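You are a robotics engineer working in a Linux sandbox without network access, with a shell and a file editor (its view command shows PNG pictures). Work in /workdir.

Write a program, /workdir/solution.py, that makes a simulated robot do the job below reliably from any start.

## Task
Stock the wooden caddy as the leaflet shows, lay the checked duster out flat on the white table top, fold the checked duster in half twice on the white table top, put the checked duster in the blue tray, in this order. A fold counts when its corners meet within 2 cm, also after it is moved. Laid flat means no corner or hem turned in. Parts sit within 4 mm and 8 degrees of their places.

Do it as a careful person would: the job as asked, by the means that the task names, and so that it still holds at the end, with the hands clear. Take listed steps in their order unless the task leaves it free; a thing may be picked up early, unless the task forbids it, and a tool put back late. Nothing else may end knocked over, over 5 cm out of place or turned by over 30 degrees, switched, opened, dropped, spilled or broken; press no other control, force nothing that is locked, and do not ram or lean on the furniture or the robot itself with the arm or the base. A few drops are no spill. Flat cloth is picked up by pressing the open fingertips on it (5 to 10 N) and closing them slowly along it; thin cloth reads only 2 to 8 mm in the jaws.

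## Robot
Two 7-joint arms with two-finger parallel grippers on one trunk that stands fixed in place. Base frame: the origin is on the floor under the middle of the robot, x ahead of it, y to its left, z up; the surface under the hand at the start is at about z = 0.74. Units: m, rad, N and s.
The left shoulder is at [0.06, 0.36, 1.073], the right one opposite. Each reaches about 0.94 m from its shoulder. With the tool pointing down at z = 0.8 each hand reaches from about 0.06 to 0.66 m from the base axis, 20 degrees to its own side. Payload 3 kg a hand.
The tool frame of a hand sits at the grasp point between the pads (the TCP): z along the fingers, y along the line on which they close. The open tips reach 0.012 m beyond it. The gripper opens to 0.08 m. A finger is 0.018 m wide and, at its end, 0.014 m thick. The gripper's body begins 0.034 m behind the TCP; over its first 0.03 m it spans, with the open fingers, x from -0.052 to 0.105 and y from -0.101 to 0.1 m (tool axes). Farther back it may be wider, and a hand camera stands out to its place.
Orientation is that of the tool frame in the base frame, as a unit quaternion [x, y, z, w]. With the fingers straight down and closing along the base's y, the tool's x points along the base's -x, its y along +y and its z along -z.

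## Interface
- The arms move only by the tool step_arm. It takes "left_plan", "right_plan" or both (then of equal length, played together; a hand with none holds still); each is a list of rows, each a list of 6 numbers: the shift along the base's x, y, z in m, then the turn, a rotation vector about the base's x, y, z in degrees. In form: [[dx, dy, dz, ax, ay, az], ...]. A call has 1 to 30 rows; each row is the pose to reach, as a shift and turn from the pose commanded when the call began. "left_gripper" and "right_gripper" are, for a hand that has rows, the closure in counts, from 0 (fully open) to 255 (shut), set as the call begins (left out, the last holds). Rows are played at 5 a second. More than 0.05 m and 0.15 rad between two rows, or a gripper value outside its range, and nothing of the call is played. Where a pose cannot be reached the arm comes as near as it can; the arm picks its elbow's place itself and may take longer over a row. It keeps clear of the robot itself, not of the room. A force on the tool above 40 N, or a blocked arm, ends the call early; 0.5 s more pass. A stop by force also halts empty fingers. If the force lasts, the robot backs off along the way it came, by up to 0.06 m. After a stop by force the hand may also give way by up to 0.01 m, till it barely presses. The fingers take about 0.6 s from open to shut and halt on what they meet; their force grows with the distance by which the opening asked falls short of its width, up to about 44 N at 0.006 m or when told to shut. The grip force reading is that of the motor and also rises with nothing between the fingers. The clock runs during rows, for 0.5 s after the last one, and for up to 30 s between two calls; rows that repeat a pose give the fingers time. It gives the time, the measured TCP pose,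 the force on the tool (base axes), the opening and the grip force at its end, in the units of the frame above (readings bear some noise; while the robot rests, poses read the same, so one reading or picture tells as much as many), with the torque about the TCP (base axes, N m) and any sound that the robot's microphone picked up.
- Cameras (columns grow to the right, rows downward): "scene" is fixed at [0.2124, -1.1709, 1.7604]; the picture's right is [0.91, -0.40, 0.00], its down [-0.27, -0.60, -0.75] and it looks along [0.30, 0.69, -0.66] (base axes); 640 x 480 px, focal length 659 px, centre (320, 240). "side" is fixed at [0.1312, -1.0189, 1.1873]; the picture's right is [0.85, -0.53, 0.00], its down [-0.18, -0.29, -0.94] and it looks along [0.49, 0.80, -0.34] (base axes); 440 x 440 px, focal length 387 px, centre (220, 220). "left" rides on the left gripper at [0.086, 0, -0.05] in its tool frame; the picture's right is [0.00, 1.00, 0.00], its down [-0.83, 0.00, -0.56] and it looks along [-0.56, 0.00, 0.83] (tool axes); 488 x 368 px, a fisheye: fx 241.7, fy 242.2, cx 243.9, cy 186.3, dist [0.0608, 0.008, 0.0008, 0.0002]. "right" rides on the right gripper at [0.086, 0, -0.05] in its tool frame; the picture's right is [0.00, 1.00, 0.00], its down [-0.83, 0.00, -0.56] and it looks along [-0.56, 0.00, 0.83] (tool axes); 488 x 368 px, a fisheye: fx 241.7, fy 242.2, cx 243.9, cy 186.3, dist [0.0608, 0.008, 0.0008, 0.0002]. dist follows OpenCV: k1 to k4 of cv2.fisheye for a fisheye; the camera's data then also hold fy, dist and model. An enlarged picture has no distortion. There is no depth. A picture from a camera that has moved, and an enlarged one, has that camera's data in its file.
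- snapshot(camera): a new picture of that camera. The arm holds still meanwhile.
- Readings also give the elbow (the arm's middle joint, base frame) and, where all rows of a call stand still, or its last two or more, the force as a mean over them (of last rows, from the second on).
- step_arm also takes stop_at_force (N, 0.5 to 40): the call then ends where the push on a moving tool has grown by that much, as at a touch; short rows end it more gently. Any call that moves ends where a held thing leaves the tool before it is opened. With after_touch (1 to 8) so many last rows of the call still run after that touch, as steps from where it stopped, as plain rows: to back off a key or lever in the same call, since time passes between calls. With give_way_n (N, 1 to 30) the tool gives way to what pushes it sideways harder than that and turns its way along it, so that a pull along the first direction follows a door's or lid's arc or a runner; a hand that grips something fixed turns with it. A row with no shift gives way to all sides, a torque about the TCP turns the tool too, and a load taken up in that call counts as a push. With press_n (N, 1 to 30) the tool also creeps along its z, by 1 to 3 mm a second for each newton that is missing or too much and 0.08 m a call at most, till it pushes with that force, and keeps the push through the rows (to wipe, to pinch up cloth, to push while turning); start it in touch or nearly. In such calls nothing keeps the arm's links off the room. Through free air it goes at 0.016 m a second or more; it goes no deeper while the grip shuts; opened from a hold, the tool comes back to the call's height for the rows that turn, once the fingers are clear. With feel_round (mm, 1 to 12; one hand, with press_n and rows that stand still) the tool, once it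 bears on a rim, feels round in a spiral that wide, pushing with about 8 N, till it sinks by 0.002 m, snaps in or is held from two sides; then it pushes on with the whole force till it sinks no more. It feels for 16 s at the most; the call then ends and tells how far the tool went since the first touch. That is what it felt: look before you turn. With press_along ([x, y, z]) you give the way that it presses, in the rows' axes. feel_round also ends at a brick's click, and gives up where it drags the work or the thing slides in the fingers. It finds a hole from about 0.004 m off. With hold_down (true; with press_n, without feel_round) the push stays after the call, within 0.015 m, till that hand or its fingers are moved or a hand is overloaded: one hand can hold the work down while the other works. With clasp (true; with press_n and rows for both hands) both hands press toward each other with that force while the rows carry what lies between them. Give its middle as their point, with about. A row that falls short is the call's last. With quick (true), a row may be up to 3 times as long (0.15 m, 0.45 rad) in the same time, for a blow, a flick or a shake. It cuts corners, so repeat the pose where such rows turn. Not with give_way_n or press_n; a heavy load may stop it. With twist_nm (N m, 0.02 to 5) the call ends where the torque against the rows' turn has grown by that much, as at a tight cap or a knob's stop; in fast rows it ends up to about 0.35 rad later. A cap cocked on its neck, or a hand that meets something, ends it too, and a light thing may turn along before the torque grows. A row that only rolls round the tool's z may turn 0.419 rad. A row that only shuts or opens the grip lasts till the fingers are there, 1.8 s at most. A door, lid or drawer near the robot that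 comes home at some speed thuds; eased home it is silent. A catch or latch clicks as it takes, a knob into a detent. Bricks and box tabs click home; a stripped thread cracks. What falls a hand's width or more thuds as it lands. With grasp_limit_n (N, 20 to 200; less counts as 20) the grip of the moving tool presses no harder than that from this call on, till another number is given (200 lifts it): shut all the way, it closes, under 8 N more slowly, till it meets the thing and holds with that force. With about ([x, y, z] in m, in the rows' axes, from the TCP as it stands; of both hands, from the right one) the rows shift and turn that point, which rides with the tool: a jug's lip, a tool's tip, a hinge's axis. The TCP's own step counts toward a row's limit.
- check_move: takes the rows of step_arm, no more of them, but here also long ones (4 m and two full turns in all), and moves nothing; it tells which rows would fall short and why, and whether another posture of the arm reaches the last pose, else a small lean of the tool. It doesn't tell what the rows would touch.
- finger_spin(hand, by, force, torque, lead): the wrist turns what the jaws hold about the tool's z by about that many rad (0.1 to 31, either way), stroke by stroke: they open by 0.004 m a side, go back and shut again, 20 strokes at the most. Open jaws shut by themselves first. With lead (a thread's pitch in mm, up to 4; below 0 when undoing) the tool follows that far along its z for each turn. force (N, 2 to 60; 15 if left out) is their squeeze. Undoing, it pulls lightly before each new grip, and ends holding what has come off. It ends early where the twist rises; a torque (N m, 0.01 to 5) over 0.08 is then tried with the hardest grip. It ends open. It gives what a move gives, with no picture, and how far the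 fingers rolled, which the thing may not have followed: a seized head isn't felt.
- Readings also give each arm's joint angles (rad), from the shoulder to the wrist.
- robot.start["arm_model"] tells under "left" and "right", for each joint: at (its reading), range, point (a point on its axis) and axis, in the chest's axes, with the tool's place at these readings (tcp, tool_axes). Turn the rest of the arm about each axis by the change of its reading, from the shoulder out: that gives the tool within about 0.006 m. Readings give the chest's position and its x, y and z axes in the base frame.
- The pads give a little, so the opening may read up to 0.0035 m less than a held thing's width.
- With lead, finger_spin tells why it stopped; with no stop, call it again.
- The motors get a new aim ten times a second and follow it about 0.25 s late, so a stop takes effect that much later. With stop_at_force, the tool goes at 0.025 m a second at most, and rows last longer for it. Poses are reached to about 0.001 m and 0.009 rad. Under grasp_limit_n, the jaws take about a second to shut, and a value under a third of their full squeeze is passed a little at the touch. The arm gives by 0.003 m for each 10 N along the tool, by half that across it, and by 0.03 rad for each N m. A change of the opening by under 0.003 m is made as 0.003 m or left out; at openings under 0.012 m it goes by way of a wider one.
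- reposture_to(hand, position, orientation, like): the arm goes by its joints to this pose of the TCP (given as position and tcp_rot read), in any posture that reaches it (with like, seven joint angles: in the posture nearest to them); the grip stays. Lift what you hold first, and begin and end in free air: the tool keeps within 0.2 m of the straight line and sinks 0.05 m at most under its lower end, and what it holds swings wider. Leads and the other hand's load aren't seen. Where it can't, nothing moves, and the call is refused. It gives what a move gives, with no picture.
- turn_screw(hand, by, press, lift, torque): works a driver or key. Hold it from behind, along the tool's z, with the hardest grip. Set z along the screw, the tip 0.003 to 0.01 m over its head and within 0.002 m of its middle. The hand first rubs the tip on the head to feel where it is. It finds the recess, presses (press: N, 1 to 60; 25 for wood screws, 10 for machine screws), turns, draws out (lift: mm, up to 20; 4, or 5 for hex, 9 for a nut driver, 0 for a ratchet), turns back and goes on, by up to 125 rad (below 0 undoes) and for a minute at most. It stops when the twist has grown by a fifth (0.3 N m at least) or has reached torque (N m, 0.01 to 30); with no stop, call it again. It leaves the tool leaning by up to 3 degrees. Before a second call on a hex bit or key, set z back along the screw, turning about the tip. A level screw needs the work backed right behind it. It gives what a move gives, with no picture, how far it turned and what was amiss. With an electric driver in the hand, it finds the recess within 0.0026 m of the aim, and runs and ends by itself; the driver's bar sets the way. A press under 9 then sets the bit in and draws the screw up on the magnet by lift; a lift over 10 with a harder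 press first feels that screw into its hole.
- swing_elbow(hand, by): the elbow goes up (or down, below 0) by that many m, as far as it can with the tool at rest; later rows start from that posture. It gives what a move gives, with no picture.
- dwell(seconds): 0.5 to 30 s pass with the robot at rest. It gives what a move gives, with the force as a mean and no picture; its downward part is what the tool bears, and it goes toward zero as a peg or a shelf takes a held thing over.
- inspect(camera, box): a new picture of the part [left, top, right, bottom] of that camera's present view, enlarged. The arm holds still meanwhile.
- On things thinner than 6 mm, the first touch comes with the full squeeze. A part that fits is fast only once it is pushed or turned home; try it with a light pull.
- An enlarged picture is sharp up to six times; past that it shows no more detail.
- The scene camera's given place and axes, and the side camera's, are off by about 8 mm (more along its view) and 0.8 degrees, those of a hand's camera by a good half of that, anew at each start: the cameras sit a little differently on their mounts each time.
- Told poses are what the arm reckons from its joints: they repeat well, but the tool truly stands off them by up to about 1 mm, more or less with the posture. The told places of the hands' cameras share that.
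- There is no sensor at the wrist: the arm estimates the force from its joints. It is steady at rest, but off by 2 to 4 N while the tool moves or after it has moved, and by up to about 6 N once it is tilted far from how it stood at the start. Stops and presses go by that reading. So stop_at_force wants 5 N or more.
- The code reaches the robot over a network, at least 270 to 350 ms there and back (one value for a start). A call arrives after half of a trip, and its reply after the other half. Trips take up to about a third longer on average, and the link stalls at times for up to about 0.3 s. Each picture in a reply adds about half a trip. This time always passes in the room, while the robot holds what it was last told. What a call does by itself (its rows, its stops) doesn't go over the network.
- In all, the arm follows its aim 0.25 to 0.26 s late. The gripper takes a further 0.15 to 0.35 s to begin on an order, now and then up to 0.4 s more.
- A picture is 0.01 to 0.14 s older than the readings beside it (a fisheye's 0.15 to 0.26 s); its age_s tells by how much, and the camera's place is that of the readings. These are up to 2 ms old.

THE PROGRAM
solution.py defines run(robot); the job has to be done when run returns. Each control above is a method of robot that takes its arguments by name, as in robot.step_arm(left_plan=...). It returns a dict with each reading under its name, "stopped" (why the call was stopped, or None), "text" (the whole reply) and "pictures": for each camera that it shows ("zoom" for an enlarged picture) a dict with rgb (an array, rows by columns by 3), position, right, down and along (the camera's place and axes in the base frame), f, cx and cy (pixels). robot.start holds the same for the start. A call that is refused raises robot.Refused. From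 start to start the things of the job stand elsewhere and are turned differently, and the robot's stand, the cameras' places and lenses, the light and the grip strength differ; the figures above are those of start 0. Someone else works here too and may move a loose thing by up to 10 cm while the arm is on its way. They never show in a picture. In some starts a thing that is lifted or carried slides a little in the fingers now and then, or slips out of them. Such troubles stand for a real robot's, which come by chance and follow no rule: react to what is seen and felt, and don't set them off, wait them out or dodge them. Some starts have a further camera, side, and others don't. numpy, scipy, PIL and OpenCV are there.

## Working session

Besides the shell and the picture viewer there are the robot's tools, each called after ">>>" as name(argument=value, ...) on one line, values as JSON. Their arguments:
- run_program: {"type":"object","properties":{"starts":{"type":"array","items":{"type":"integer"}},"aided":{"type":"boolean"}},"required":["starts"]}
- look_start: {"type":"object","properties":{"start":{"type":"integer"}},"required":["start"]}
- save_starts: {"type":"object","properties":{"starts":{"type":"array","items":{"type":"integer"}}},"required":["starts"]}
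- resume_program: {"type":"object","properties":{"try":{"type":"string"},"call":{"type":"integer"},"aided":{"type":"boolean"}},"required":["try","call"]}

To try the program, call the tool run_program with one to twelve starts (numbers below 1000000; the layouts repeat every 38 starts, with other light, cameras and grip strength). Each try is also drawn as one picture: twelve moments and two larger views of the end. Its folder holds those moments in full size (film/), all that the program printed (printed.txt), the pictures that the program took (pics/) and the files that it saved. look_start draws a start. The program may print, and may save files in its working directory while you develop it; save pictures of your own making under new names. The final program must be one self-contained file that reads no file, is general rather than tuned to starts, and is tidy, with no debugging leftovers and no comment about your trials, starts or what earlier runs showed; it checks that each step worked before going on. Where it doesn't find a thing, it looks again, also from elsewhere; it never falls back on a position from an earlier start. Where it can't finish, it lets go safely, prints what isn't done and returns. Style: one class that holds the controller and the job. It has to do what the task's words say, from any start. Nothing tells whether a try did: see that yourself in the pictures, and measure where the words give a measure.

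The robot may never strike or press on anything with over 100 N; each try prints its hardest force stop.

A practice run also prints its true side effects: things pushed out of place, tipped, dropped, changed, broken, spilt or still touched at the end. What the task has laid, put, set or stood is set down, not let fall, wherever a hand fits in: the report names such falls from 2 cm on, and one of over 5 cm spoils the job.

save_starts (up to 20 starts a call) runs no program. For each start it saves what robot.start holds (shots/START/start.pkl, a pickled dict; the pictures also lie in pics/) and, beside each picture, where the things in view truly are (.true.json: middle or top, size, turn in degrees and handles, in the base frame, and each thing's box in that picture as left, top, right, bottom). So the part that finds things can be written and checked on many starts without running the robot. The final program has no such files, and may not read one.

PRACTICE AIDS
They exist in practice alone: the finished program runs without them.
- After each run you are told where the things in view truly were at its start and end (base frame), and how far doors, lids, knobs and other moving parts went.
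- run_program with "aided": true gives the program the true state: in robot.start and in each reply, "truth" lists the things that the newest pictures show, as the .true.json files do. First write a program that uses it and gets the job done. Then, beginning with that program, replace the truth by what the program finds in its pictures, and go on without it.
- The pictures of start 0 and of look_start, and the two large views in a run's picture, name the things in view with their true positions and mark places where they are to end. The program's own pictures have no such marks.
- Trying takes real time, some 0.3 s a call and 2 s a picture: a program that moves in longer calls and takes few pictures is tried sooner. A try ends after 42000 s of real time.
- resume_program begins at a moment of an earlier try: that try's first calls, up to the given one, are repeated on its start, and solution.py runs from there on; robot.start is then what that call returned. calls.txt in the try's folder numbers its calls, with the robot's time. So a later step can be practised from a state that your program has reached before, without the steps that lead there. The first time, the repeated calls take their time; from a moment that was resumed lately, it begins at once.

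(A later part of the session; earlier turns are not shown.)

```bash
cd /workdir && wc -l src/*.py && cat src/c_control.py
```

```text
    95 src/a_head.py
   598 src/b_geometry.py
   361 src/c_control.py
   252 src/d_see.py
   255 src/e_parts.py
   301 src/f_stock.py
    62 src/g_look.py
   220 src/h_cloth.py
   135 src/i_flat.py
   320 src/j_fold.py
    64 src/k_run.py
     5 src/z_main.py
  2668 total
class Job:
    """The controller of the two arms, and the job that it does.

    A step that cannot go on raises RuntimeError; its caller tries again or gives up.
    """

    def __init__(self, robot):
        self.robot = robot
        self.readings = dict(robot.start)
        self.arms = {hand: self.arm_model(hand) for hand in HANDS}
        self.aim = {hand: self.pose(hand) for hand in HANDS}
        self.mount = {hand: np.eye(4) for hand in HANDS}
        self.rest, self.gains = {}, {}
        self.saved = {}  # dev
        self.table = self.tray = self.leaflet = self.caddy = self.duster = self.duster_view = None
        self.loose, self.seated, self.heap, self.blocked = [], [], [], []
        self.folded, self.knocks, self.steps_done = False, 0, 0
        self.dice = np.random.default_rng(0)
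        self.spans, self.caddy_shift = dict.fromkeys(HANDS, FULL_OPEN - JAW_PLAY), np.zeros(2)
        self.load = dict.fromkeys(HANDS, NO_LOAD)

    # ------------------------------------------------------------ readings and moves

    def pose(self, hand):
        """The measured pose of a hand."""
        return rigid(Rotation.from_quat(self.readings[hand + "_tcp_rot"]).as_matrix(),
                     self.readings[hand + "_position"])

    def joints(self, hand):
        """The measured joint angles of an arm."""
        return np.array(self.readings[hand + "_joint angles"], float)

    def opening(self, hand):
        """The measured gap between a hand's pads."""
        return float(self.readings[hand + "_gripper_width"])

    def order(self, control, **arguments):
        """Call one of the robot's controls and keep its readings."""
        try:
            reply = getattr(self.robot, control)(**arguments)
        except self.robot.Refused as refusal:
            raise RuntimeError(f"{control} was refused: {refusal}") from refusal
        self.readings.update(reply)
        if "left the tool" in (reply.get("stopped") or ""):
            self.load = dict.fromkeys(HANDS, NO_LOAD)
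        return reply

    def move(self, paths, step=0.04, settle=0, opening=None, exact=True, **options):
        """Take hands along straight lines through their waypoints, in step.

        Returns whether a touch ended the move. Without options that ask for
        touch, a stop raises RuntimeError, and so does a missed goal of an exact move.
        """
        rows = subdivide({hand: np.array([[self.aim[hand], *path, *path[-1:] * settle]])
                          for hand, path in paths.items()}, step, 0.14)
        for first in range(1, next(iter(rows.values())).shape[1], 30):
            arguments = dict(options)
            for hand in paths:
                poses, start = rows[hand][0, first:first + 30], self.aim[hand]
                arguments[hand + "_plan"] = np.hstack([poses[:, :3, 3] - start[:3, 3],
                                                       np.degrees(turn_between(start, poses))]).tolist()
                if opening is not None:
                    arguments[hand + "_gripper"] = int(round(255 * (1 - opening / FULL_OPEN)))
            reply = self.order("step_arm", **arguments)
            short = "out of reach" in reply["text"]
            for hand in paths:
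                strayed = reply["stopped"] or short or "press_n" in options
                self.aim[hand] = self.pose(hand) if strayed else rows[hand][0, first:first + 30][-1]
            if (short and exact) or (reply["stopped"] and not {"stop_at_force", "press_n"} & set(options)):
                raise RuntimeError(reply["stopped"] or "a pose was out of reach")
            if reply["stopped"] or short:
                break
        return bool(reply["stopped"])

    def set_jaws(self, hands, opening, **options):
        """Open or shut the jaws of hands that stay where they are. Returns whether a touch cut that short."""
        return self.move({hand: [self.aim[hand]] for hand in hands}, opening=opening, **options)

    def route(self, hand, postures, goal):
        """The room on, and the stations of, an arm's best way to the joint angles goal from the arms' postures."""
        start, other = postures[hand], postures[OTHER[hand]]
        if np.abs(goal - start).max() < 0.02:
            return 1.0, []
        ends = np.array([start, goal])
        routes = [[]]
        for rise in (0.07, 0.16):
            raised = np.array([shifted(pose, rise) for pose in self.flange(hand, ends)])
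            above = self.solve(hand, ends, raised, 8)[0]
            routes += [[above[0]], [above[1]], [above[0], above[1]]]
        if hand in self.rest:
            routes += [[self.rest[hand]], [above[0], self.rest[hand], above[1]]]
        rooms = [self.route_room(hand, [start, *route, goal], other) for route in routes]
        chosen = next(route for route, room in zip(routes, rooms) if room >= min(0.025, max(rooms) - 0.002))
        return max(rooms) - min(0.002, self.route_room(hand, [start, start], other) - 0.002), [*chosen, goal]

    def stations(self, orders):
        """The way through free air by the first roomy one of orders, all lists of (hand, joint angles), or None."""
        best, most = None, 0.0
        for order in orders:
            postures, stations, least = {hand: self.joints(hand) for hand in HANDS}, [], 1.0
            for hand, goal in order:
                room, route = self.route(hand, postures, goal)
                postures[hand], least = goal, min(least, room)
                stations += [(hand, posture) for posture in route]
            if least >= most:
                best, most = stations, least + 0.003
            if most > 0.02:
                break
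        return best

    def travel(self, *orders):
        """Take the arms through free air by one of orders. Where there is no way, they draw back and try other elbows."""
        def swung(hand, goal):
            return self.solve(hand, goal[None] + swing * ELBOW_SWING, self.flange(hand, goal[None]), 8)[0][0]

        for swing in (0.0, 0.0, -0.7, 0.7):
            stations = self.stations([(hand, swung(hand, goal)) for hand, goal in order] for order in orders)
            if stations is not None:
                try:
                    for hand, posture in stations:
                        self.reposture(hand, posture)
                    return
                except RuntimeError as trouble:
                    if not isinstance(trouble.__cause__, self.robot.Refused):
                        raise
            self.draw_back()
        raise RuntimeError("the arms have no free way")

    def draw_back(self):
        """Raise the hands over the things on the table and take them a little toward where they wait."""
        paths = {}
        for hand, posture in self.rest.items():
            way, up = (self.flange(hand, posture[None])[0] - self.aim[hand])[:2, 3], max(CARRY_Z - self.aim[hand][2, 3], 0)
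            paths[hand] = [shifted(self.aim[hand], up), shifted(self.aim[hand], up + 0.02, min(length(way), 0.08) * unit(way))]
        if paths:
            self.move(paths)

    def reposture(self, hand, posture):
        """Turn an arm's joints evenly to a posture, in two legs if the tool would swing wide."""
        if self.knocks > 2:
            raise InterruptedError("the arms keep meeting things that were not seen")
        joints = np.linspace(self.joints(hand), posture, 13)
        poses = self.flange(hand, joints)
        tips = poses[:, :3, 3]
        if (min(tips[[0, -1], 2]) - tips[:, 2].min() > 0.035
                or length(tips - np.linspace(tips[0], tips[-1], 13)).max() > 0.15):
            self.reposture(hand, joints[6])
        reply = self.order("reposture_to", hand=hand, position=tips[-1].tolist(), like=posture.tolist(),
                           orientation=Rotation.from_matrix(poses[-1, :3, :3]).as_quat().tolist())
        self.aim[hand] = self.pose(hand) if reply["stopped"] else poses[-1]
        self.knocks += "force" in (reply["stopped"] or "")
        if reply["stopped"]:
            raise RuntimeError(reply["stopped"])

    def park(self, hand):
        """Draw an arm back to its own side, clear of the work."""
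        if hand not in self.rest:
            shoulder, side = self.arms[hand]["points"][0, :2], SIDE[hand]
            choices = [(abs(swing - 0.6) + 4 * reach,
                        [tool_pose(at_height(shoulder + reach * heading(side * swing), TABLE_Z + 0.3), side * swing)])
                       for swing in np.arange(-0.6, 0.9, 0.15) for reach in (0.33, 0.39)]
            found = self.plan({hand: choices}, margin=0.04)
            if found is None:
                raise RuntimeError(f"the {hand} arm has no place to wait")
            self.rest[hand] = found[hand]["posture"]
        self.travel([(hand, self.rest[hand])])

    # ------------------------------------------------------------ arm model and planning

    def arm_model(self, hand):
        """The joints of an arm in the base frame, and balls that fill its links."""
        told = self.robot.start["arm_model"][hand]
        chest = rigid(np.transpose(self.robot.start["chest axes"]), self.robot.start["chest position"])
        points, axes = transform(chest, told["point"]), unit(np.array(told["axis"]) @ chest[:3, :3].T)
        tool = chest @ rigid(Rotation.from_matrix(np.transpose(told["tool_axes"])).as_matrix(), told["tcp"])
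        upper = unit(points[2] - points[1])
        fore = axes[4] * np.sign(axes[4] @ (points[4] - points[3]))
        inward, fingers = -SIDE[hand] * axes[5], tool[:3, 2]
        hub = tool[:3, 3] + fingers * ((points[5] - tool[:3, 3]) @ fingers)
        balls = [(2, points[1] + along * upper, 0.06) for along in (0.12, 0.22)]
        balls += [(3, points[3] + across * axes[3], 0.057) for across in (-0.06, 0.0, 0.06)]
        balls += [(4, points[4] - back * fore + across * inward, radius) for back, across, radius in (
            (0.29, 0.0, 0.06), (0.22, 0.0, 0.06), (0.17, 0.045, 0.05), (0.12, 0.075, 0.038),
            (0.07, 0.085, 0.038), (0.0, 0.08, 0.052), (0.0, 0.04, 0.05), (0.0, -0.005, 0.05))]
        balls += [(5, hub + along * fingers, 0.047) for along in (-0.035, 0.0, 0.04, 0.075)]
        low, high = np.transpose(told["range"])
        return {"zero": np.array(told["at"]), "low": low + 0.04, "high": high - 0.04, "points": points, "axes": axes,
                "tool": tool, "links": np.array([ball[0] for ball in balls]),
                "balls": np.array([[*ball[1], ball[2]] for ball in balls])}

    @staticmethod
    def gripper_balls(opening):
        """Balls (x, y, z, radius in the tool frame) that fill the gripper; the fingers come first."""
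        fingers = [(0.0, side * (opening / 2 + out), z, radius)
                   for out, z, radius in ((0.007, 0.004, 0.0085), (0.008, -0.008, 0.009),
                                          (0.013, -0.02, 0.01), (0.016, -0.032, 0.012)) for side in (-1, 1)]
        body = [(0.0, y, -0.057, 0.023) for y in np.linspace(-0.081, 0.081, 9)]
        body += [(0.0, y, -0.09, 0.026) for y in np.linspace(-0.078, 0.078, 5)]
        fittings = [(-0.034, 0.0, -0.064, 0.024), (0.089, 0.0, -0.067, 0.021), (0.056, 0.0, -0.087, 0.014),
                    (-0.048, 0.048, -0.135, 0.026), (-0.048, -0.048, -0.135, 0.026)]
        return np.array(fingers + body + fittings)

    def link_frames(self, hand, joints):
        """How each link has moved from the model's posture, for rows of joint angles."""
        arm = self.arms[hand]
        turns = (joints - arm["zero"])[..., None] * arm["axes"]
        frames = np.zeros((len(joints), 7, 4, 4))
        frames[..., :3, :3] = Rotation.from_rotvec(turns.reshape(-1, 3)).as_matrix().reshape(-1, 7, 3, 3)
        frames[..., :3, 3] = arm["points"] - np.einsum("nkij,kj->nki", frames[..., :3, :3], arm["points"])
        frames[..., 3, 3] = 1
        for k in range(1, 7):
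            frames[:, k] = frames[:, k - 1] @ frames[:, k]
        return frames

    def flange(self, hand, joints):
        """The tool poses for rows of joint angles."""
        return self.link_frames(hand, joints)[:, 6] @ self.arms[hand]["tool"]

    def body(self, hand, joints, opening, laden=False):
        """Centres (per row of joint angles) and radii of the balls of gripper, arm and, if laden, what it holds."""
        arm, gripper = self.arms[hand], self.gripper_balls(opening)
        gripper = np.vstack([gripper, self.load[hand]]) if laden else gripper
        centres = np.vstack([transform(arm["tool"], gripper[:, :3]), arm["balls"][:, :3]])
        frames = self.link_frames(hand, joints)[:, np.r_[np.full(len(gripper), 6), arm["links"]], :3]
        return (np.einsum("nkij,kj->nki", frames[..., :3], centres) + frames[..., 3],
                np.r_[gripper[:, 3], arm["balls"][:, 3]])

    def solve(self, hand, joints, goals, rounds):
        """Move rows of joint angles by the least change toward poses; also tells which get there."""
        arm = self.arms[hand]
        for remaining in range(rounds, -1, -1):
            frames = self.link_frames(hand, joints)
            tools = frames[:, 6] @ arm["tool"]
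            error = np.hstack([goals[:, :3, 3] - tools[:, :3, 3], 0.3 * turn_between(tools, goals)])
            if remaining == 0 or np.abs(error).max() < 1e-5:
                break
            axes = np.einsum("nkij,kj->nki", frames[..., :3, :3], arm["axes"])
            points = np.einsum("nkij,kj->nki", frames[..., :3, :3], arm["points"]) + frames[..., :3, 3]
            rates = np.concatenate([np.cross(axes, tools[:, None, :3, 3] - points), 0.3 * axes], 2)
            normal = rates.transpose(0, 2, 1) @ rates + 1e-4 * np.eye(6)
            change = (rates @ np.linalg.solve(normal, error[..., None]))[..., 0]
            change /= np.maximum(np.abs(change).max(1, keepdims=True) / 0.5, 1)
            joints = np.clip(joints + change, arm["low"], arm["high"])
        wrist = frames[:, 4, :3, :3] @ arm["points"][4] + frames[:, 4, :3, 3]
        return joints, (length(error) < 0.001) & (length(wrist - arm["points"][0]) < 0.711)

    def obstacles(self, without=None):
        """All that the arms must keep off but the table top; without is a part to leave out."""
        found = [block([*to_base(self.table, way * (TABLE_HALF + 2)), self.table[2]], (2, 2), 3.0)
                 for way in np.eye(2)]
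        if self.leaflet is None:
            found.append(block([*to_base(self.table, [0.22, 0]), self.table[2]], (0.12, TABLE_HALF[1]),
                               TABLE_Z + LEAFLET_HEIGHT))
        for share in np.linspace(0, 1, 8, endpoint=False) if self.leaflet is not None else ():
            front = share * LEAFLET_SETBACK
            found.append(block([*to_base(self.leaflet, [(front + LEAFLET_DEPTH) / 2, 0]), self.leaflet[2]],
                               ((LEAFLET_DEPTH - front) / 2, LEAFLET_HALF_WIDTH),
                               TABLE_Z + (share + 0.125) * LEAFLET_HEIGHT))
        for way in np.vstack([np.eye(2), -np.eye(2)]) if self.tray is not None else ():
            found.append(block([*to_base(self.tray, way * (TRAY_HALF - 0.002)), self.tray[2]],
                               np.where(way, 0.002, TRAY_HALF), TABLE_Z + TRAY_HEIGHT))
        return found + self.caddy_obstacles(without)

    def room(self, centres, radii, obstacles):
        """How far rows of balls keep from obstacles, from the robot's stand and, the fingers apart, from the table."""
        tops = gap([block(self.table, TABLE_HALF, TABLE_Z), block((0, 0, 0), STAND_HALF, TABLE_Z + 0.01)], centres) - radii
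        columns = [block([*arm["points"][0, :2], 0], (0, 0), arm["points"][0, 2] - 0.1, COLUMN_RADIUS)
                   for arm in self.arms.values()]
        return np.minimum((gap([*obstacles, *columns], centres) - radii).min(-1), tops[..., 8:].min(-1))

    @staticmethod
    def room_between(first, second):
        """How far two arms, each given as centres and radii, keep apart beyond what the robot demands."""
        distance = length(first[0][..., :, None, :] - second[0][..., None, :, :])
        return (distance - first[1][:, None] - second[1]).min((-1, -2)) - 0.025

    def route_room(self, hand, postures, other):
        """The least room on an arm's way by the joints through postures, the other arm being in a posture."""
        joints = np.vstack([np.linspace(start, end, 24) for start, end in zip(postures, postures[1:])])
        centres, radii = body = self.body(hand, joints, self.opening(hand), laden=True)
        return min(self.room(*body, self.obstacles()).min(), (centres[..., 2] - radii).min() - TABLE_Z,
                   self.room_between(body, self.body(OTHER[hand], other[None], FULL_OPEN)).min())

    def trace(self, hand, paths, elbows):
        """The joint angles along finely cut paths, and which of the paths the arm can follow."""
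        side, first = SIDE[hand], paths[:, 0]
        toward = bearing(first[:, :2, 3] - 0.2 * first[:, :2, 2] - self.arms[hand]["points"][0, :2])
        roll = side * (bearing(first[:, :2, 1] - leftward(first[:, :2, 0])) - np.pi / 2 - toward)
        middle = (self.arms[hand]["low"][6] + self.arms[hand]["high"][6]) / 2
        joints = [0.0, 0.4, 0.0, 1.9, 0.0, 0.9, 0.0] + np.outer(elbows, ELBOW_SWING)
        joints[:, 0] -= side * toward
        joints[:, 6] = middle + wrap(roll - middle)
        joints, able = self.solve(hand, joints, first, 14)
        course = np.repeat(joints[:, None], paths.shape[1], 1)
        for k in range(1, paths.shape[1]):
            live = np.flatnonzero(able)
            if len(live):
                course[live, k], able[live] = self.solve(hand, course[live, k - 1], paths[live, k], 3)
        return course, able

    def can_follow(self, hand, path):
        """Whether an arm can go on from where it is through waypoints."""
        joints, able = self.joints(hand)[None], [True]
        for pose in subdivide({hand: np.array([[self.aim[hand], *path]])}, 0.06, 0.35)[hand][0, 1:]:
            if able[0]:
                joints, able = self.solve(hand, joints, pose[None], 3)
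        return able[0]

    def plan(self, choices, opening=FULL_OPEN, margin=0.01, obstacles=None, swings=(0.0, -0.7, 0.7)):
        """The cheapest of each hand's (cost, waypoints) choices that the arms can follow together.

        Gives, per hand, the choice's index, path, cost and starting posture, or None.
        """
        obstacles = self.obstacles() if obstacles is None else obstacles
        fine = subdivide({hand: np.array([path for _, path in options]) for hand, options in choices.items()},
                         0.06, 0.35)
        ranked = {}
        for hand, options in choices.items():
            index, elbows = np.tile(np.arange(len(options)), len(swings)), np.repeat(swings, len(options))
            course, able = self.trace(hand, fine[hand][index], elbows)
            if not able.any():
                return None
            course, index, elbows = course[able], index[able], elbows[able]
            centres, radii = self.body(hand, course.reshape(-1, 7), opening)
            centres = centres.reshape(*course.shape[:2], -1, 3)
            room = self.room(centres, radii, obstacles).min(1)
            cost = (np.array([options[i][0] for i in index]) + 0.2 * np.abs(elbows)
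                    + 40 * np.maximum(margin + 0.012 - room, 0) + 0.02 * length(course[:, 0] - self.joints(hand)))
            ranked[hand] = [{"index": index[i], "path": options[index[i]][1], "cost": cost[i],
                             "posture": course[i, 0], "body": (centres[i], radii)}
                            for i in np.argsort(cost) if room[i] >= margin][:40]
        for picks in sorted(itertools.product(*ranked.values()), key=lambda ps: sum(p["cost"] for p in ps)):
            bodies = [pick["body"] for pick in picks]
            idle = OTHER[next(iter(choices))]
            if len(picks) == 1:
                bodies.append(self.body(idle, self.rest.get(idle, self.joints(idle))[None], FULL_OPEN))
            if self.room_between(*[(c[:1], r) for c, r in bodies]).min() > 0.005 \
                    and self.room_between(*bodies).min() > 0.005:
                return dict(zip(choices, picks))
        return None

    @staticmethod
    def cost_of(plan):
        """What a plan costs in all."""
        return sum(way["cost"] for way in plan.values())

    def cheapest(self, plans):
        """The cheapest of plans, of which some may be None."""
        best = min(filter(None, plans), key=self.cost_of, default=None)
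        if best is None:
            raise RuntimeError("no hand can get there")
        return best

    def take_up(self, plan):
        """Bring the arms to the start of a plan; an arm that has no part in it waits aside."""
        for hand in HANDS:
            if hand not in plan:
                self.park(hand)
        orders = list(itertools.permutations([(hand, way["posture"]) for hand, way in plan.items()]))
        self.travel(*orders, *([(order[-1][0], self.rest[order[-1][0]]), *order] for order in orders))
```

```bash
cd /workdir && cat src/f_stock.py
```

```text
    # ------------------------------------------------------------ stocking the caddy

    def plan_handling(self, hand, held, parts, spins, without=None, gaps=(0.0,), squeeze=0.0):
        """Plan the way straight down from carrying height to where a part rests as one of parts.

        held is the part's pose in the tool frame, spins are the turns about its axis to choose from.
        Where the hand does not fit, the way may end short by one of gaps, or pass low things closer by squeeze.
        Ways that were blocked cost more.
        """
        choices = []
        for part in parts:
            lift = max(CARRY_Z - hull_of(part, 0.0)[:, 2].min(), 0.05)
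            for spin, short in grid(spins, gaps):
                low = pose_of(part) @ upright((0, 0, 0), spin) @ np.linalg.inv(held)
                if low[2, 2] < -0.5:
                    blocked = sum((np.abs(low - pose) < [0.3, 0.3, 0.3, 0.03]).all() for pose in self.blocked)
                    choices.append((150 * short + 3 * abs(low[2, 1]) + 3 * blocked,
                                    [shifted(low, up) for up in (lift, short + 0.03, short)]))
        obstacles = np.array([block(self.table, TABLE_HALF, TABLE_Z - 0.001), *self.obstacles(without)])
        obstacles[(TABLE_Z < obstacles[:, 6]) & (obstacles[:, 6] < CARRY_Z), 5:] -= squeeze
        return self.plan({hand: choices}, span_of(part.shape, held) + JAW_PLAY, 0.002, obstacles) if choices else None

    def plan_seating(self, hand, held, step):
        """Plan the way of a held part down into its seat."""
        gaps = (0.0, 0.006, 0.011, 0.015) if step.shape is ROLL else (0.0, 0.005)
        return self.plan_handling(hand, held, [step._replace(spot=to_base(self.caddy, step.spot))], SPINS, gaps=gaps)

    def plan_standing(self, hand, held, step):
        """Plan the way of a held part down to stand on a free spot."""
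        return self.plan_handling(hand, held, [step._replace(spot=self.free_spot())], SPINS, gaps=(0.0, 0.017))

    def plan_laying(self, hand, held, step):
        """Plan the way of a held part down to lie on a free spot, end on to the table's edge."""
        middle = self.free_spot() + [0, 0, step.shape.radius]
        parts = [step._replace(spot=middle - axis * step.shape.height / 2, axis=axis)
                 for axis in circle([0, 0, 0], 1, 24) if axis[:2] @ heading(self.table[2]) < -0.9]
        return self.plan_handling(hand, held, parts, (0.0, np.pi))

    def free_spot(self):
        """A spot of the table with room about it, in easy reach of both hands."""
        spots = self.on_table(np.arange(-0.26, 0.1, 0.02), np.arange(-0.5, 0.6, 0.02), [0.0])[:, :2]
        inland = 0.7 * (TABLE_HALF - np.abs(to_local(self.table, spots))).min(1)
        room = np.min([inland, *(side_gap(obstacle, spots) for obstacle in self.obstacles())], 0)
        strain = sum(np.maximum(np.abs(length(spots - self.arms[hand]["points"][0, :2]) - 0.55) - 0.1, 0) for hand in HANDS)
        return at_height(spots[np.argmax(np.minimum(room, 0.15) - 0.3 * strain)], TABLE_Z)

    def plan_pick(self, part, step, ends):
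        """Plan to take a part so that it can be put down for a step by the first of the planners ends that can.

        Gives the plan, the part's pose in the tool frame and that planner, or None.
        """
        versions = [part, flipped(part)] if part.shape.bore and not stands(part) else [part]
        for squeeze, end in itertools.product((0.0, 0.003, 0.006), ends):
            best, least = None, np.inf
            for (cost, grip), hand in itertools.product(grips_of(part) + makeshift_grips(part.shape) * (end == self.plan_laying), HANDS):
                cost, held = cost + length(part.spot[:2] - self.arms[hand]["points"][0, :2]), np.linalg.inv(grip)
                pick = cost < least and self.plan_handling(hand, held, versions, SPINS, without=part, squeeze=squeeze)
                put = pick and end(hand, held, step)
                if put and cost + pick[hand]["cost"] + put[hand]["cost"] < least:
                    best, least = (pick, held, end), cost + pick[hand]["cost"] + put[hand]["cost"]
            if best:
                return best
        return None

    def plan_turn(self, wanted, step):
        """Plan to seat a part, or to set it down for a better grip or, if it is hemmed in, to set a neighbour aside.

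        Gives the part to be taken and its step with what plan_pick gives, or None.
        """
        for part in sorted(self.loose, key=lambda other: length(other.spot - wanted.spot)):
            own = step if part[:2] == step[:2] else Part(*part[:3])
            ends = [self.plan_seating] * (own is step and stands(part)) + [self.plan_standing] + [self.plan_laying] * (not stands(part))
            found = length(part.spot - wanted.spot) < 0.14 and self.plan_pick(part, own, ends)
            if found:
                return part, own, *found
        return None

    def locate(self, step, mishap):
        """A loose part of the sort that a step needs. After a mishap it is sought about that spot first."""
        known = [part for part in self.loose if part[:2] == step[:2]]
        if known and mishap is None:
            return min(known, key=lambda part: (stands(part), length(part.spot - self.free_spot())))
        for offset in (None, 0.0, 0.06, -0.06) if mishap is not None else (0.0, 0.06, -0.06):
            if offset is None:
                views = [view for view in [self.look_at(mishap, 0.3, slant=0.2)] if view is not None]
                for view in views:
                    self.follow_caddy(view)
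            else:
                views = self.survey(offset)
                self.take_stock(views)
                self.loose = [part for part in self.loose if part[:2] != step[:2]]
            for spot in self.stray_spots(views, step.colour) if views else ():
                part = self.examine(step, spot, 0.5 if offset else 0.65)
                if part is not None:
                    self.loose = [other for other in self.loose if length(middle_of(other) - middle_of(part)) > 0.03]
                    self.loose.append(part)
                    self.find_parts(views)
                    return part
        raise RuntimeError("it was not found")

    def holds(self, hand, shape):
        """Whether the jaws stand as wide as a part."""
        return min(2 * shape.radius, self.spans[hand]) - 0.0095 < self.opening(hand) < self.spans[hand] + 0.0035

    def pick_part(self, part, plan, held, sure=False):
        """Take up a part as planned. Gives its pose in the tool frame, or None if it seems to have been moved."""
        (hand, way), = plan.items()
        self.take_up(plan)
        if not sure:
            self.find_parts([self.look(hand)])
        shifts = [now.spot - part.spot for now in self.loose if now[:2] == part[:2]]
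        if not shifts or length(shifts).min() > 0.005:
            return None
        top, near, low = (shifted(pose, level=min(shifts, key=length)) for pose in way["path"])
        self.spans[hand] = span_of(part.shape, held)
        self.move({hand: [top, near]}, opening=self.spans[hand] + JAW_PLAY)
        self.loose = [other for other in self.loose if length(middle_of(other) - middle_of(part)) > 0.012]
        if self.move({hand: [low]}, step=0.005, stop_at_force=8) and self.aim[hand][2, 3] > low[2, 3] + 0.004:
            self.blocked.append(low)
            raise RuntimeError("the fingers met something on the way down")
        self.set_jaws([hand], 0.0, grasp_limit_n=30)
        if not self.holds(hand, part.shape):
            self.release(hand)
            raise RuntimeError("the fingers did not close on it")
        held = np.linalg.inv(self.pose(hand)) @ low @ held
        held[1, 3] = -held[1, 2] * part.shape.height / 2
        shell = [circle([0, 0, up], part.shape.radius - 0.007, 8) for up in (0.007, part.shape.height - 0.007)]
        self.load[hand] = np.insert(transform(held, np.vstack(shell)), 3, 0.009, 1)
        self.move({hand: [near, top]}, step=0.025)
        return held

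    def follow_caddy(self, view):
        """The caddy's exact pose in a view that shows it, also if it has been moved; else None."""
        pose = self.fit_caddy(view)
        if pose is None:
            nearby = self.caddy + grid(*[np.arange(-0.12, 0.13, 0.015)] * 2, np.arange(-0.75, 0.8, 0.15))
            pose = self.fit_caddy(view) if self.find_caddy([view], nearby) else None
        return pose

    def held_pose(self, view, shape, held):
        """The pose of a held part in the tool frame, as the camera of that hand sees it; it may have slid."""
        whole, expected = dict(view, image=view["whole"]), view["tool"] @ held
        steady, share = self.fit_part(whole, shape, expected, (0.002, 0.002, 0, 0, 0, 0))
        slid, slid_share = self.fit_part(whole, shape, expected, (0.004, 0.002, 0.004, 0, 0.1, 0), (14, 10, 6, 4, 2))
        print("  held", (np.linalg.inv(expected) @ steady)[:2, 3] * 1000, round(share, 2), (np.linalg.inv(expected) @ slid)[:3, 3] * 1000, np.degrees(slid[:2, 2]), round(slid_share, 2))  # dev
        return np.linalg.inv(view["tool"]) @ (slid if slid_share > max(share + 0.25, 0.55) else steady)

    def insert(self, hand, held, seat, mouth, short):
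        """Lower a held part through the mouth of its seat, feeling for it if need be. Tells whether it went in."""
        for _ in range(3):
            miss = at_height(seat, mouth + 0.004) - (self.pose(hand) @ held)[:3, 3]
            if length(miss[:2]) < 0.001 and abs(miss[2]) < 0.003:
                break
            self.move({hand: [shifted(self.aim[hand], up, miss) for up in (0.0, miss[2])]}, 0.025, settle=1)
        for again in (False, True):
            if again and (self.pose(hand) @ held)[2, 3] > mouth - 0.003:
                self.move({hand: [self.aim[hand]]}, settle=2, press_n=8, feel_round=4, press_along=[0, 0, -1])
            sink = (self.pose(hand) @ held)[2, 3] - seat[2] - short
            self.move({hand: [shifted(self.aim[hand], -sink)]}, 0.005, stop_at_force=7 + 7 * again)
            print("  left", ((self.pose(hand) @ held)[:3, 3] - seat) * 1000, short)  # dev
            if (self.pose(hand) @ held)[2, 3] < seat[2] + short + 0.005:
                return True
        return False

    def carry(self, hand, shape, plan):
        """Carry a held part to the start of a plan."""
        if plan is None:
            raise RuntimeError("the hand cannot put it there")
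        self.take_up(plan)
        if not self.holds(hand, shape):
            raise RuntimeError("it slipped from the fingers")

    def seat_part(self, hand, held, step):
        """Set a held part in its seat, let go, and see that it sits there."""
        for attempt in range(4):
            plan, planned = self.plan_seating(hand, held, step), to_base(self.caddy, step.spot)
            self.carry(hand, step.shape, plan)
            view, before = self.look(hand), held
            self.note_held(view, held, step)  # dev
            caddy, held = self.follow_caddy(view), self.held_pose(view, step.shape, held)
            if caddy is None and attempt % 2 == 0:
                self.take_stock(self.survey())
                continue
            caddy = upright([*self.caddy[:2], 0.0], self.caddy[2]) if caddy is None else caddy
            if length(transform(caddy, step.spot) - planned) < 0.008 and length(turn_between(before, held)) < 0.07:
                top, _, low = plan[hand]["path"]
                short = max((low @ before)[2, 3] - step.spot[2], 0.0)
                if self.insert(hand, held, transform(caddy, step.spot), step.shape.mouth, short):
                    break
                self.move({hand: [shifted(self.aim[hand], top[2, 3] - self.aim[hand][2, 3])]}, 0.02)
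        else:
            raise RuntimeError("it would not go into its seat")
        self.release(hand)
        if not self.sits(self.look(hand), step):
            raise RuntimeError("it does not sit in its place")

    def sits(self, view, step):
        """Whether a view shows the top of a step's part just where it belongs."""
        self.fit_caddy(view)
        shape, seat = step.shape, upright(to_base(self.caddy, step.spot))
        strokes = np.vstack([rim([0, 0, shape.height], radius) for radius in (shape.radius, shape.bore) if radius])
        pose, share = fit_edges(view, strokes, seat, (0.002, 0.002, 0, 0, 0, 0))
        face = transform(pose, circle([0, 0, shape.height], shape.radius - 0.004))
        filled = np.nan_to_num(sample(view, face, tint(view["whole"], step.colour))).mean()
        print("  sits", (pose - seat)[:2, 3] * 1000, share, filled)  # dev
        return (share > 0.28 or shape is ROLL) and filled > 0.25 and length((pose - seat)[:2, 3]) < 0.0035

    def set_down(self, hand, held, step, planner):
        """Set a held part down on the table, where the planner finds room. One that lies may roll, so it has to be sought."""
        plan = planner(hand, held, step)
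        self.carry(hand, step.shape, plan)
        _, near, low = plan[hand]["path"]
        self.move({hand: [near, shifted(low, 0.012)]}, 0.025)
        self.move({hand: [shifted(low, -0.002)]}, 0.004, stop_at_force=6)
        self.release(hand)
        if planner == self.plan_standing:
            self.loose.append(step._replace(spot=at_height((low @ held)[:2, 3], TABLE_Z)))

    def empty_hand(self, hand, held, step, pick):
        """After a mishap, set a part that is still held on a free spot or else back where it was picked, and open the hand."""
        for planner in (self.plan_standing, self.plan_laying, lambda *_: pick):
            if len(self.load[hand]) and self.holds(hand, step.shape):
                with suppress(RuntimeError):
                    self.rise(hand)
                    self.set_down(hand, held, step, planner)
        self.release(hand)
        self.set_jaws([hand], FULL_OPEN)

    def release(self, hand):
        """Let go of a part and rise clear of it."""
        self.set_jaws([hand], self.spans[hand] + JAW_PLAY)
        self.load[hand] = NO_LOAD
        self.rise(hand)

    def rise(self, hand):
        """Take a hand straight up till it is over all the things on the table."""
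        if self.aim[hand][2, 3] < CARRY_Z + 0.03:
            self.move({hand: [shifted(self.aim[hand], CARRY_Z + 0.04 - self.aim[hand][2, 3])]}, 0.03)

    def shift_caddy(self, part):
        """Draw the caddy by its post away from a part that it hems in, but not so far that it is out of place."""
        shifts = circle([0, 0, 0], CADDY_LEEWAY, 24)[:, :2] - self.caddy_shift
        boards = to_base(self.caddy, along_sides(rectangle(BOARD_HALF))) + np.vstack([shifts, [0, 0]])[:, None]
        others = [thing for thing in self.obstacles() if not within(self.caddy, BOARD_HALF, thing[:2])]
        gaps = length(boards - middle_of(part)[:2]).min(1)
        gains = (gaps - gaps[-1]) * (gap(others, at_height(boards, TABLE_Z + 0.002)).min(1) > 0.002)
        if gaps[-1] > 0.13 or gains.max() < 0.01:
            raise RuntimeError("no hand can get at it")
        post, shift = to_base(self.caddy, POST_XY), shifts[gains.argmax()]
        plan = self.cheapest(self.plan_pinches({hand: np.array([[*post, yaw, POST_Z - 0.005], [*post + shift, yaw, POST_Z + 0.025]])}, 0.046, pressed=())
                             for hand in HANDS for yaw in np.arange(0, np.pi, 0.4))
        if self.take_hold(plan, 0.046):
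            self.nudge(dict.fromkeys(plan, shift), 0.005, stop_at_force=20)
            self.caddy, self.caddy_shift = self.caddy + [*shift, 0.0], self.caddy_shift + shift
        self.let_go(plan, 0.046)
        self.follow_caddy(self.look(*plan))

    def stock_part(self, step):
        """Bring a part into its seat: make room and regrip it where need be, and seek it again after a mishap."""
        mishap, doubted = None, np.zeros(3)
        for _ in range(16):
            part = self.locate(step, mishap)
            if part.axis[2] > 0.99 and length(part.spot - to_base(self.caddy, step.spot)) < 0.004:
                self.loose = [other for other in self.loose if other is not part]
                break
            turn, mishap = self.plan_turn(part, step), None
            if turn is None:
                print("Trouble hemmed")  # dev
                self.shift_caddy(part)
                continue
            part, sort, plan, held, end = turn
            (hand,) = plan
            print("  plan", hand, part.colour, end.__name__, np.degrees(np.arccos(-held[2, 2])), span_of(part.shape, held))  # dev
            try:
                held = self.pick_part(part, plan, held, sure=length(part.spot - doubted) < 0.005)
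                if held is None:
                    doubted = part.spot
                    self.loose = [other for other in self.loose if length(other.spot - part.spot) > 0.003]
                elif part.shape is POT and stands(part) and self.opening(hand) < 2 * POT.rims[0][0] + 0.0005:
                    self.turn_over(hand, part)
                elif end == self.plan_seating:
                    self.seat_part(hand, held, step)
                    break
                else:
                    self.set_down(hand, held, sort, end)
            except RuntimeError as trouble:
                print(f"Trouble with the {part.colour} {part.shape.name}: {trouble}")
                self.note_trouble(part)  # dev
                self.empty_hand(hand, held, sort, plan)
            mishap = self.aim[hand][:3, 3] if self.missing(*step[:2]) > 0 else None
        else:
            raise RuntimeError("it kept going astray")
        self.seated.append(step)

    def turn_over(self, hand, part):
        """Put back a pot whose slim end has shown that it stands on its lid, so that it can be turned."""
        self.move({hand: [shifted(self.aim[hand], TABLE_Z + POT.grip + 0.012 - self.aim[hand][2, 3])]}, 0.025)
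        self.move({hand: [shifted(self.aim[hand], -0.014)]}, 0.004, stop_at_force=6)
        self.release(hand)
        self.loose.append(flipped(part))
```

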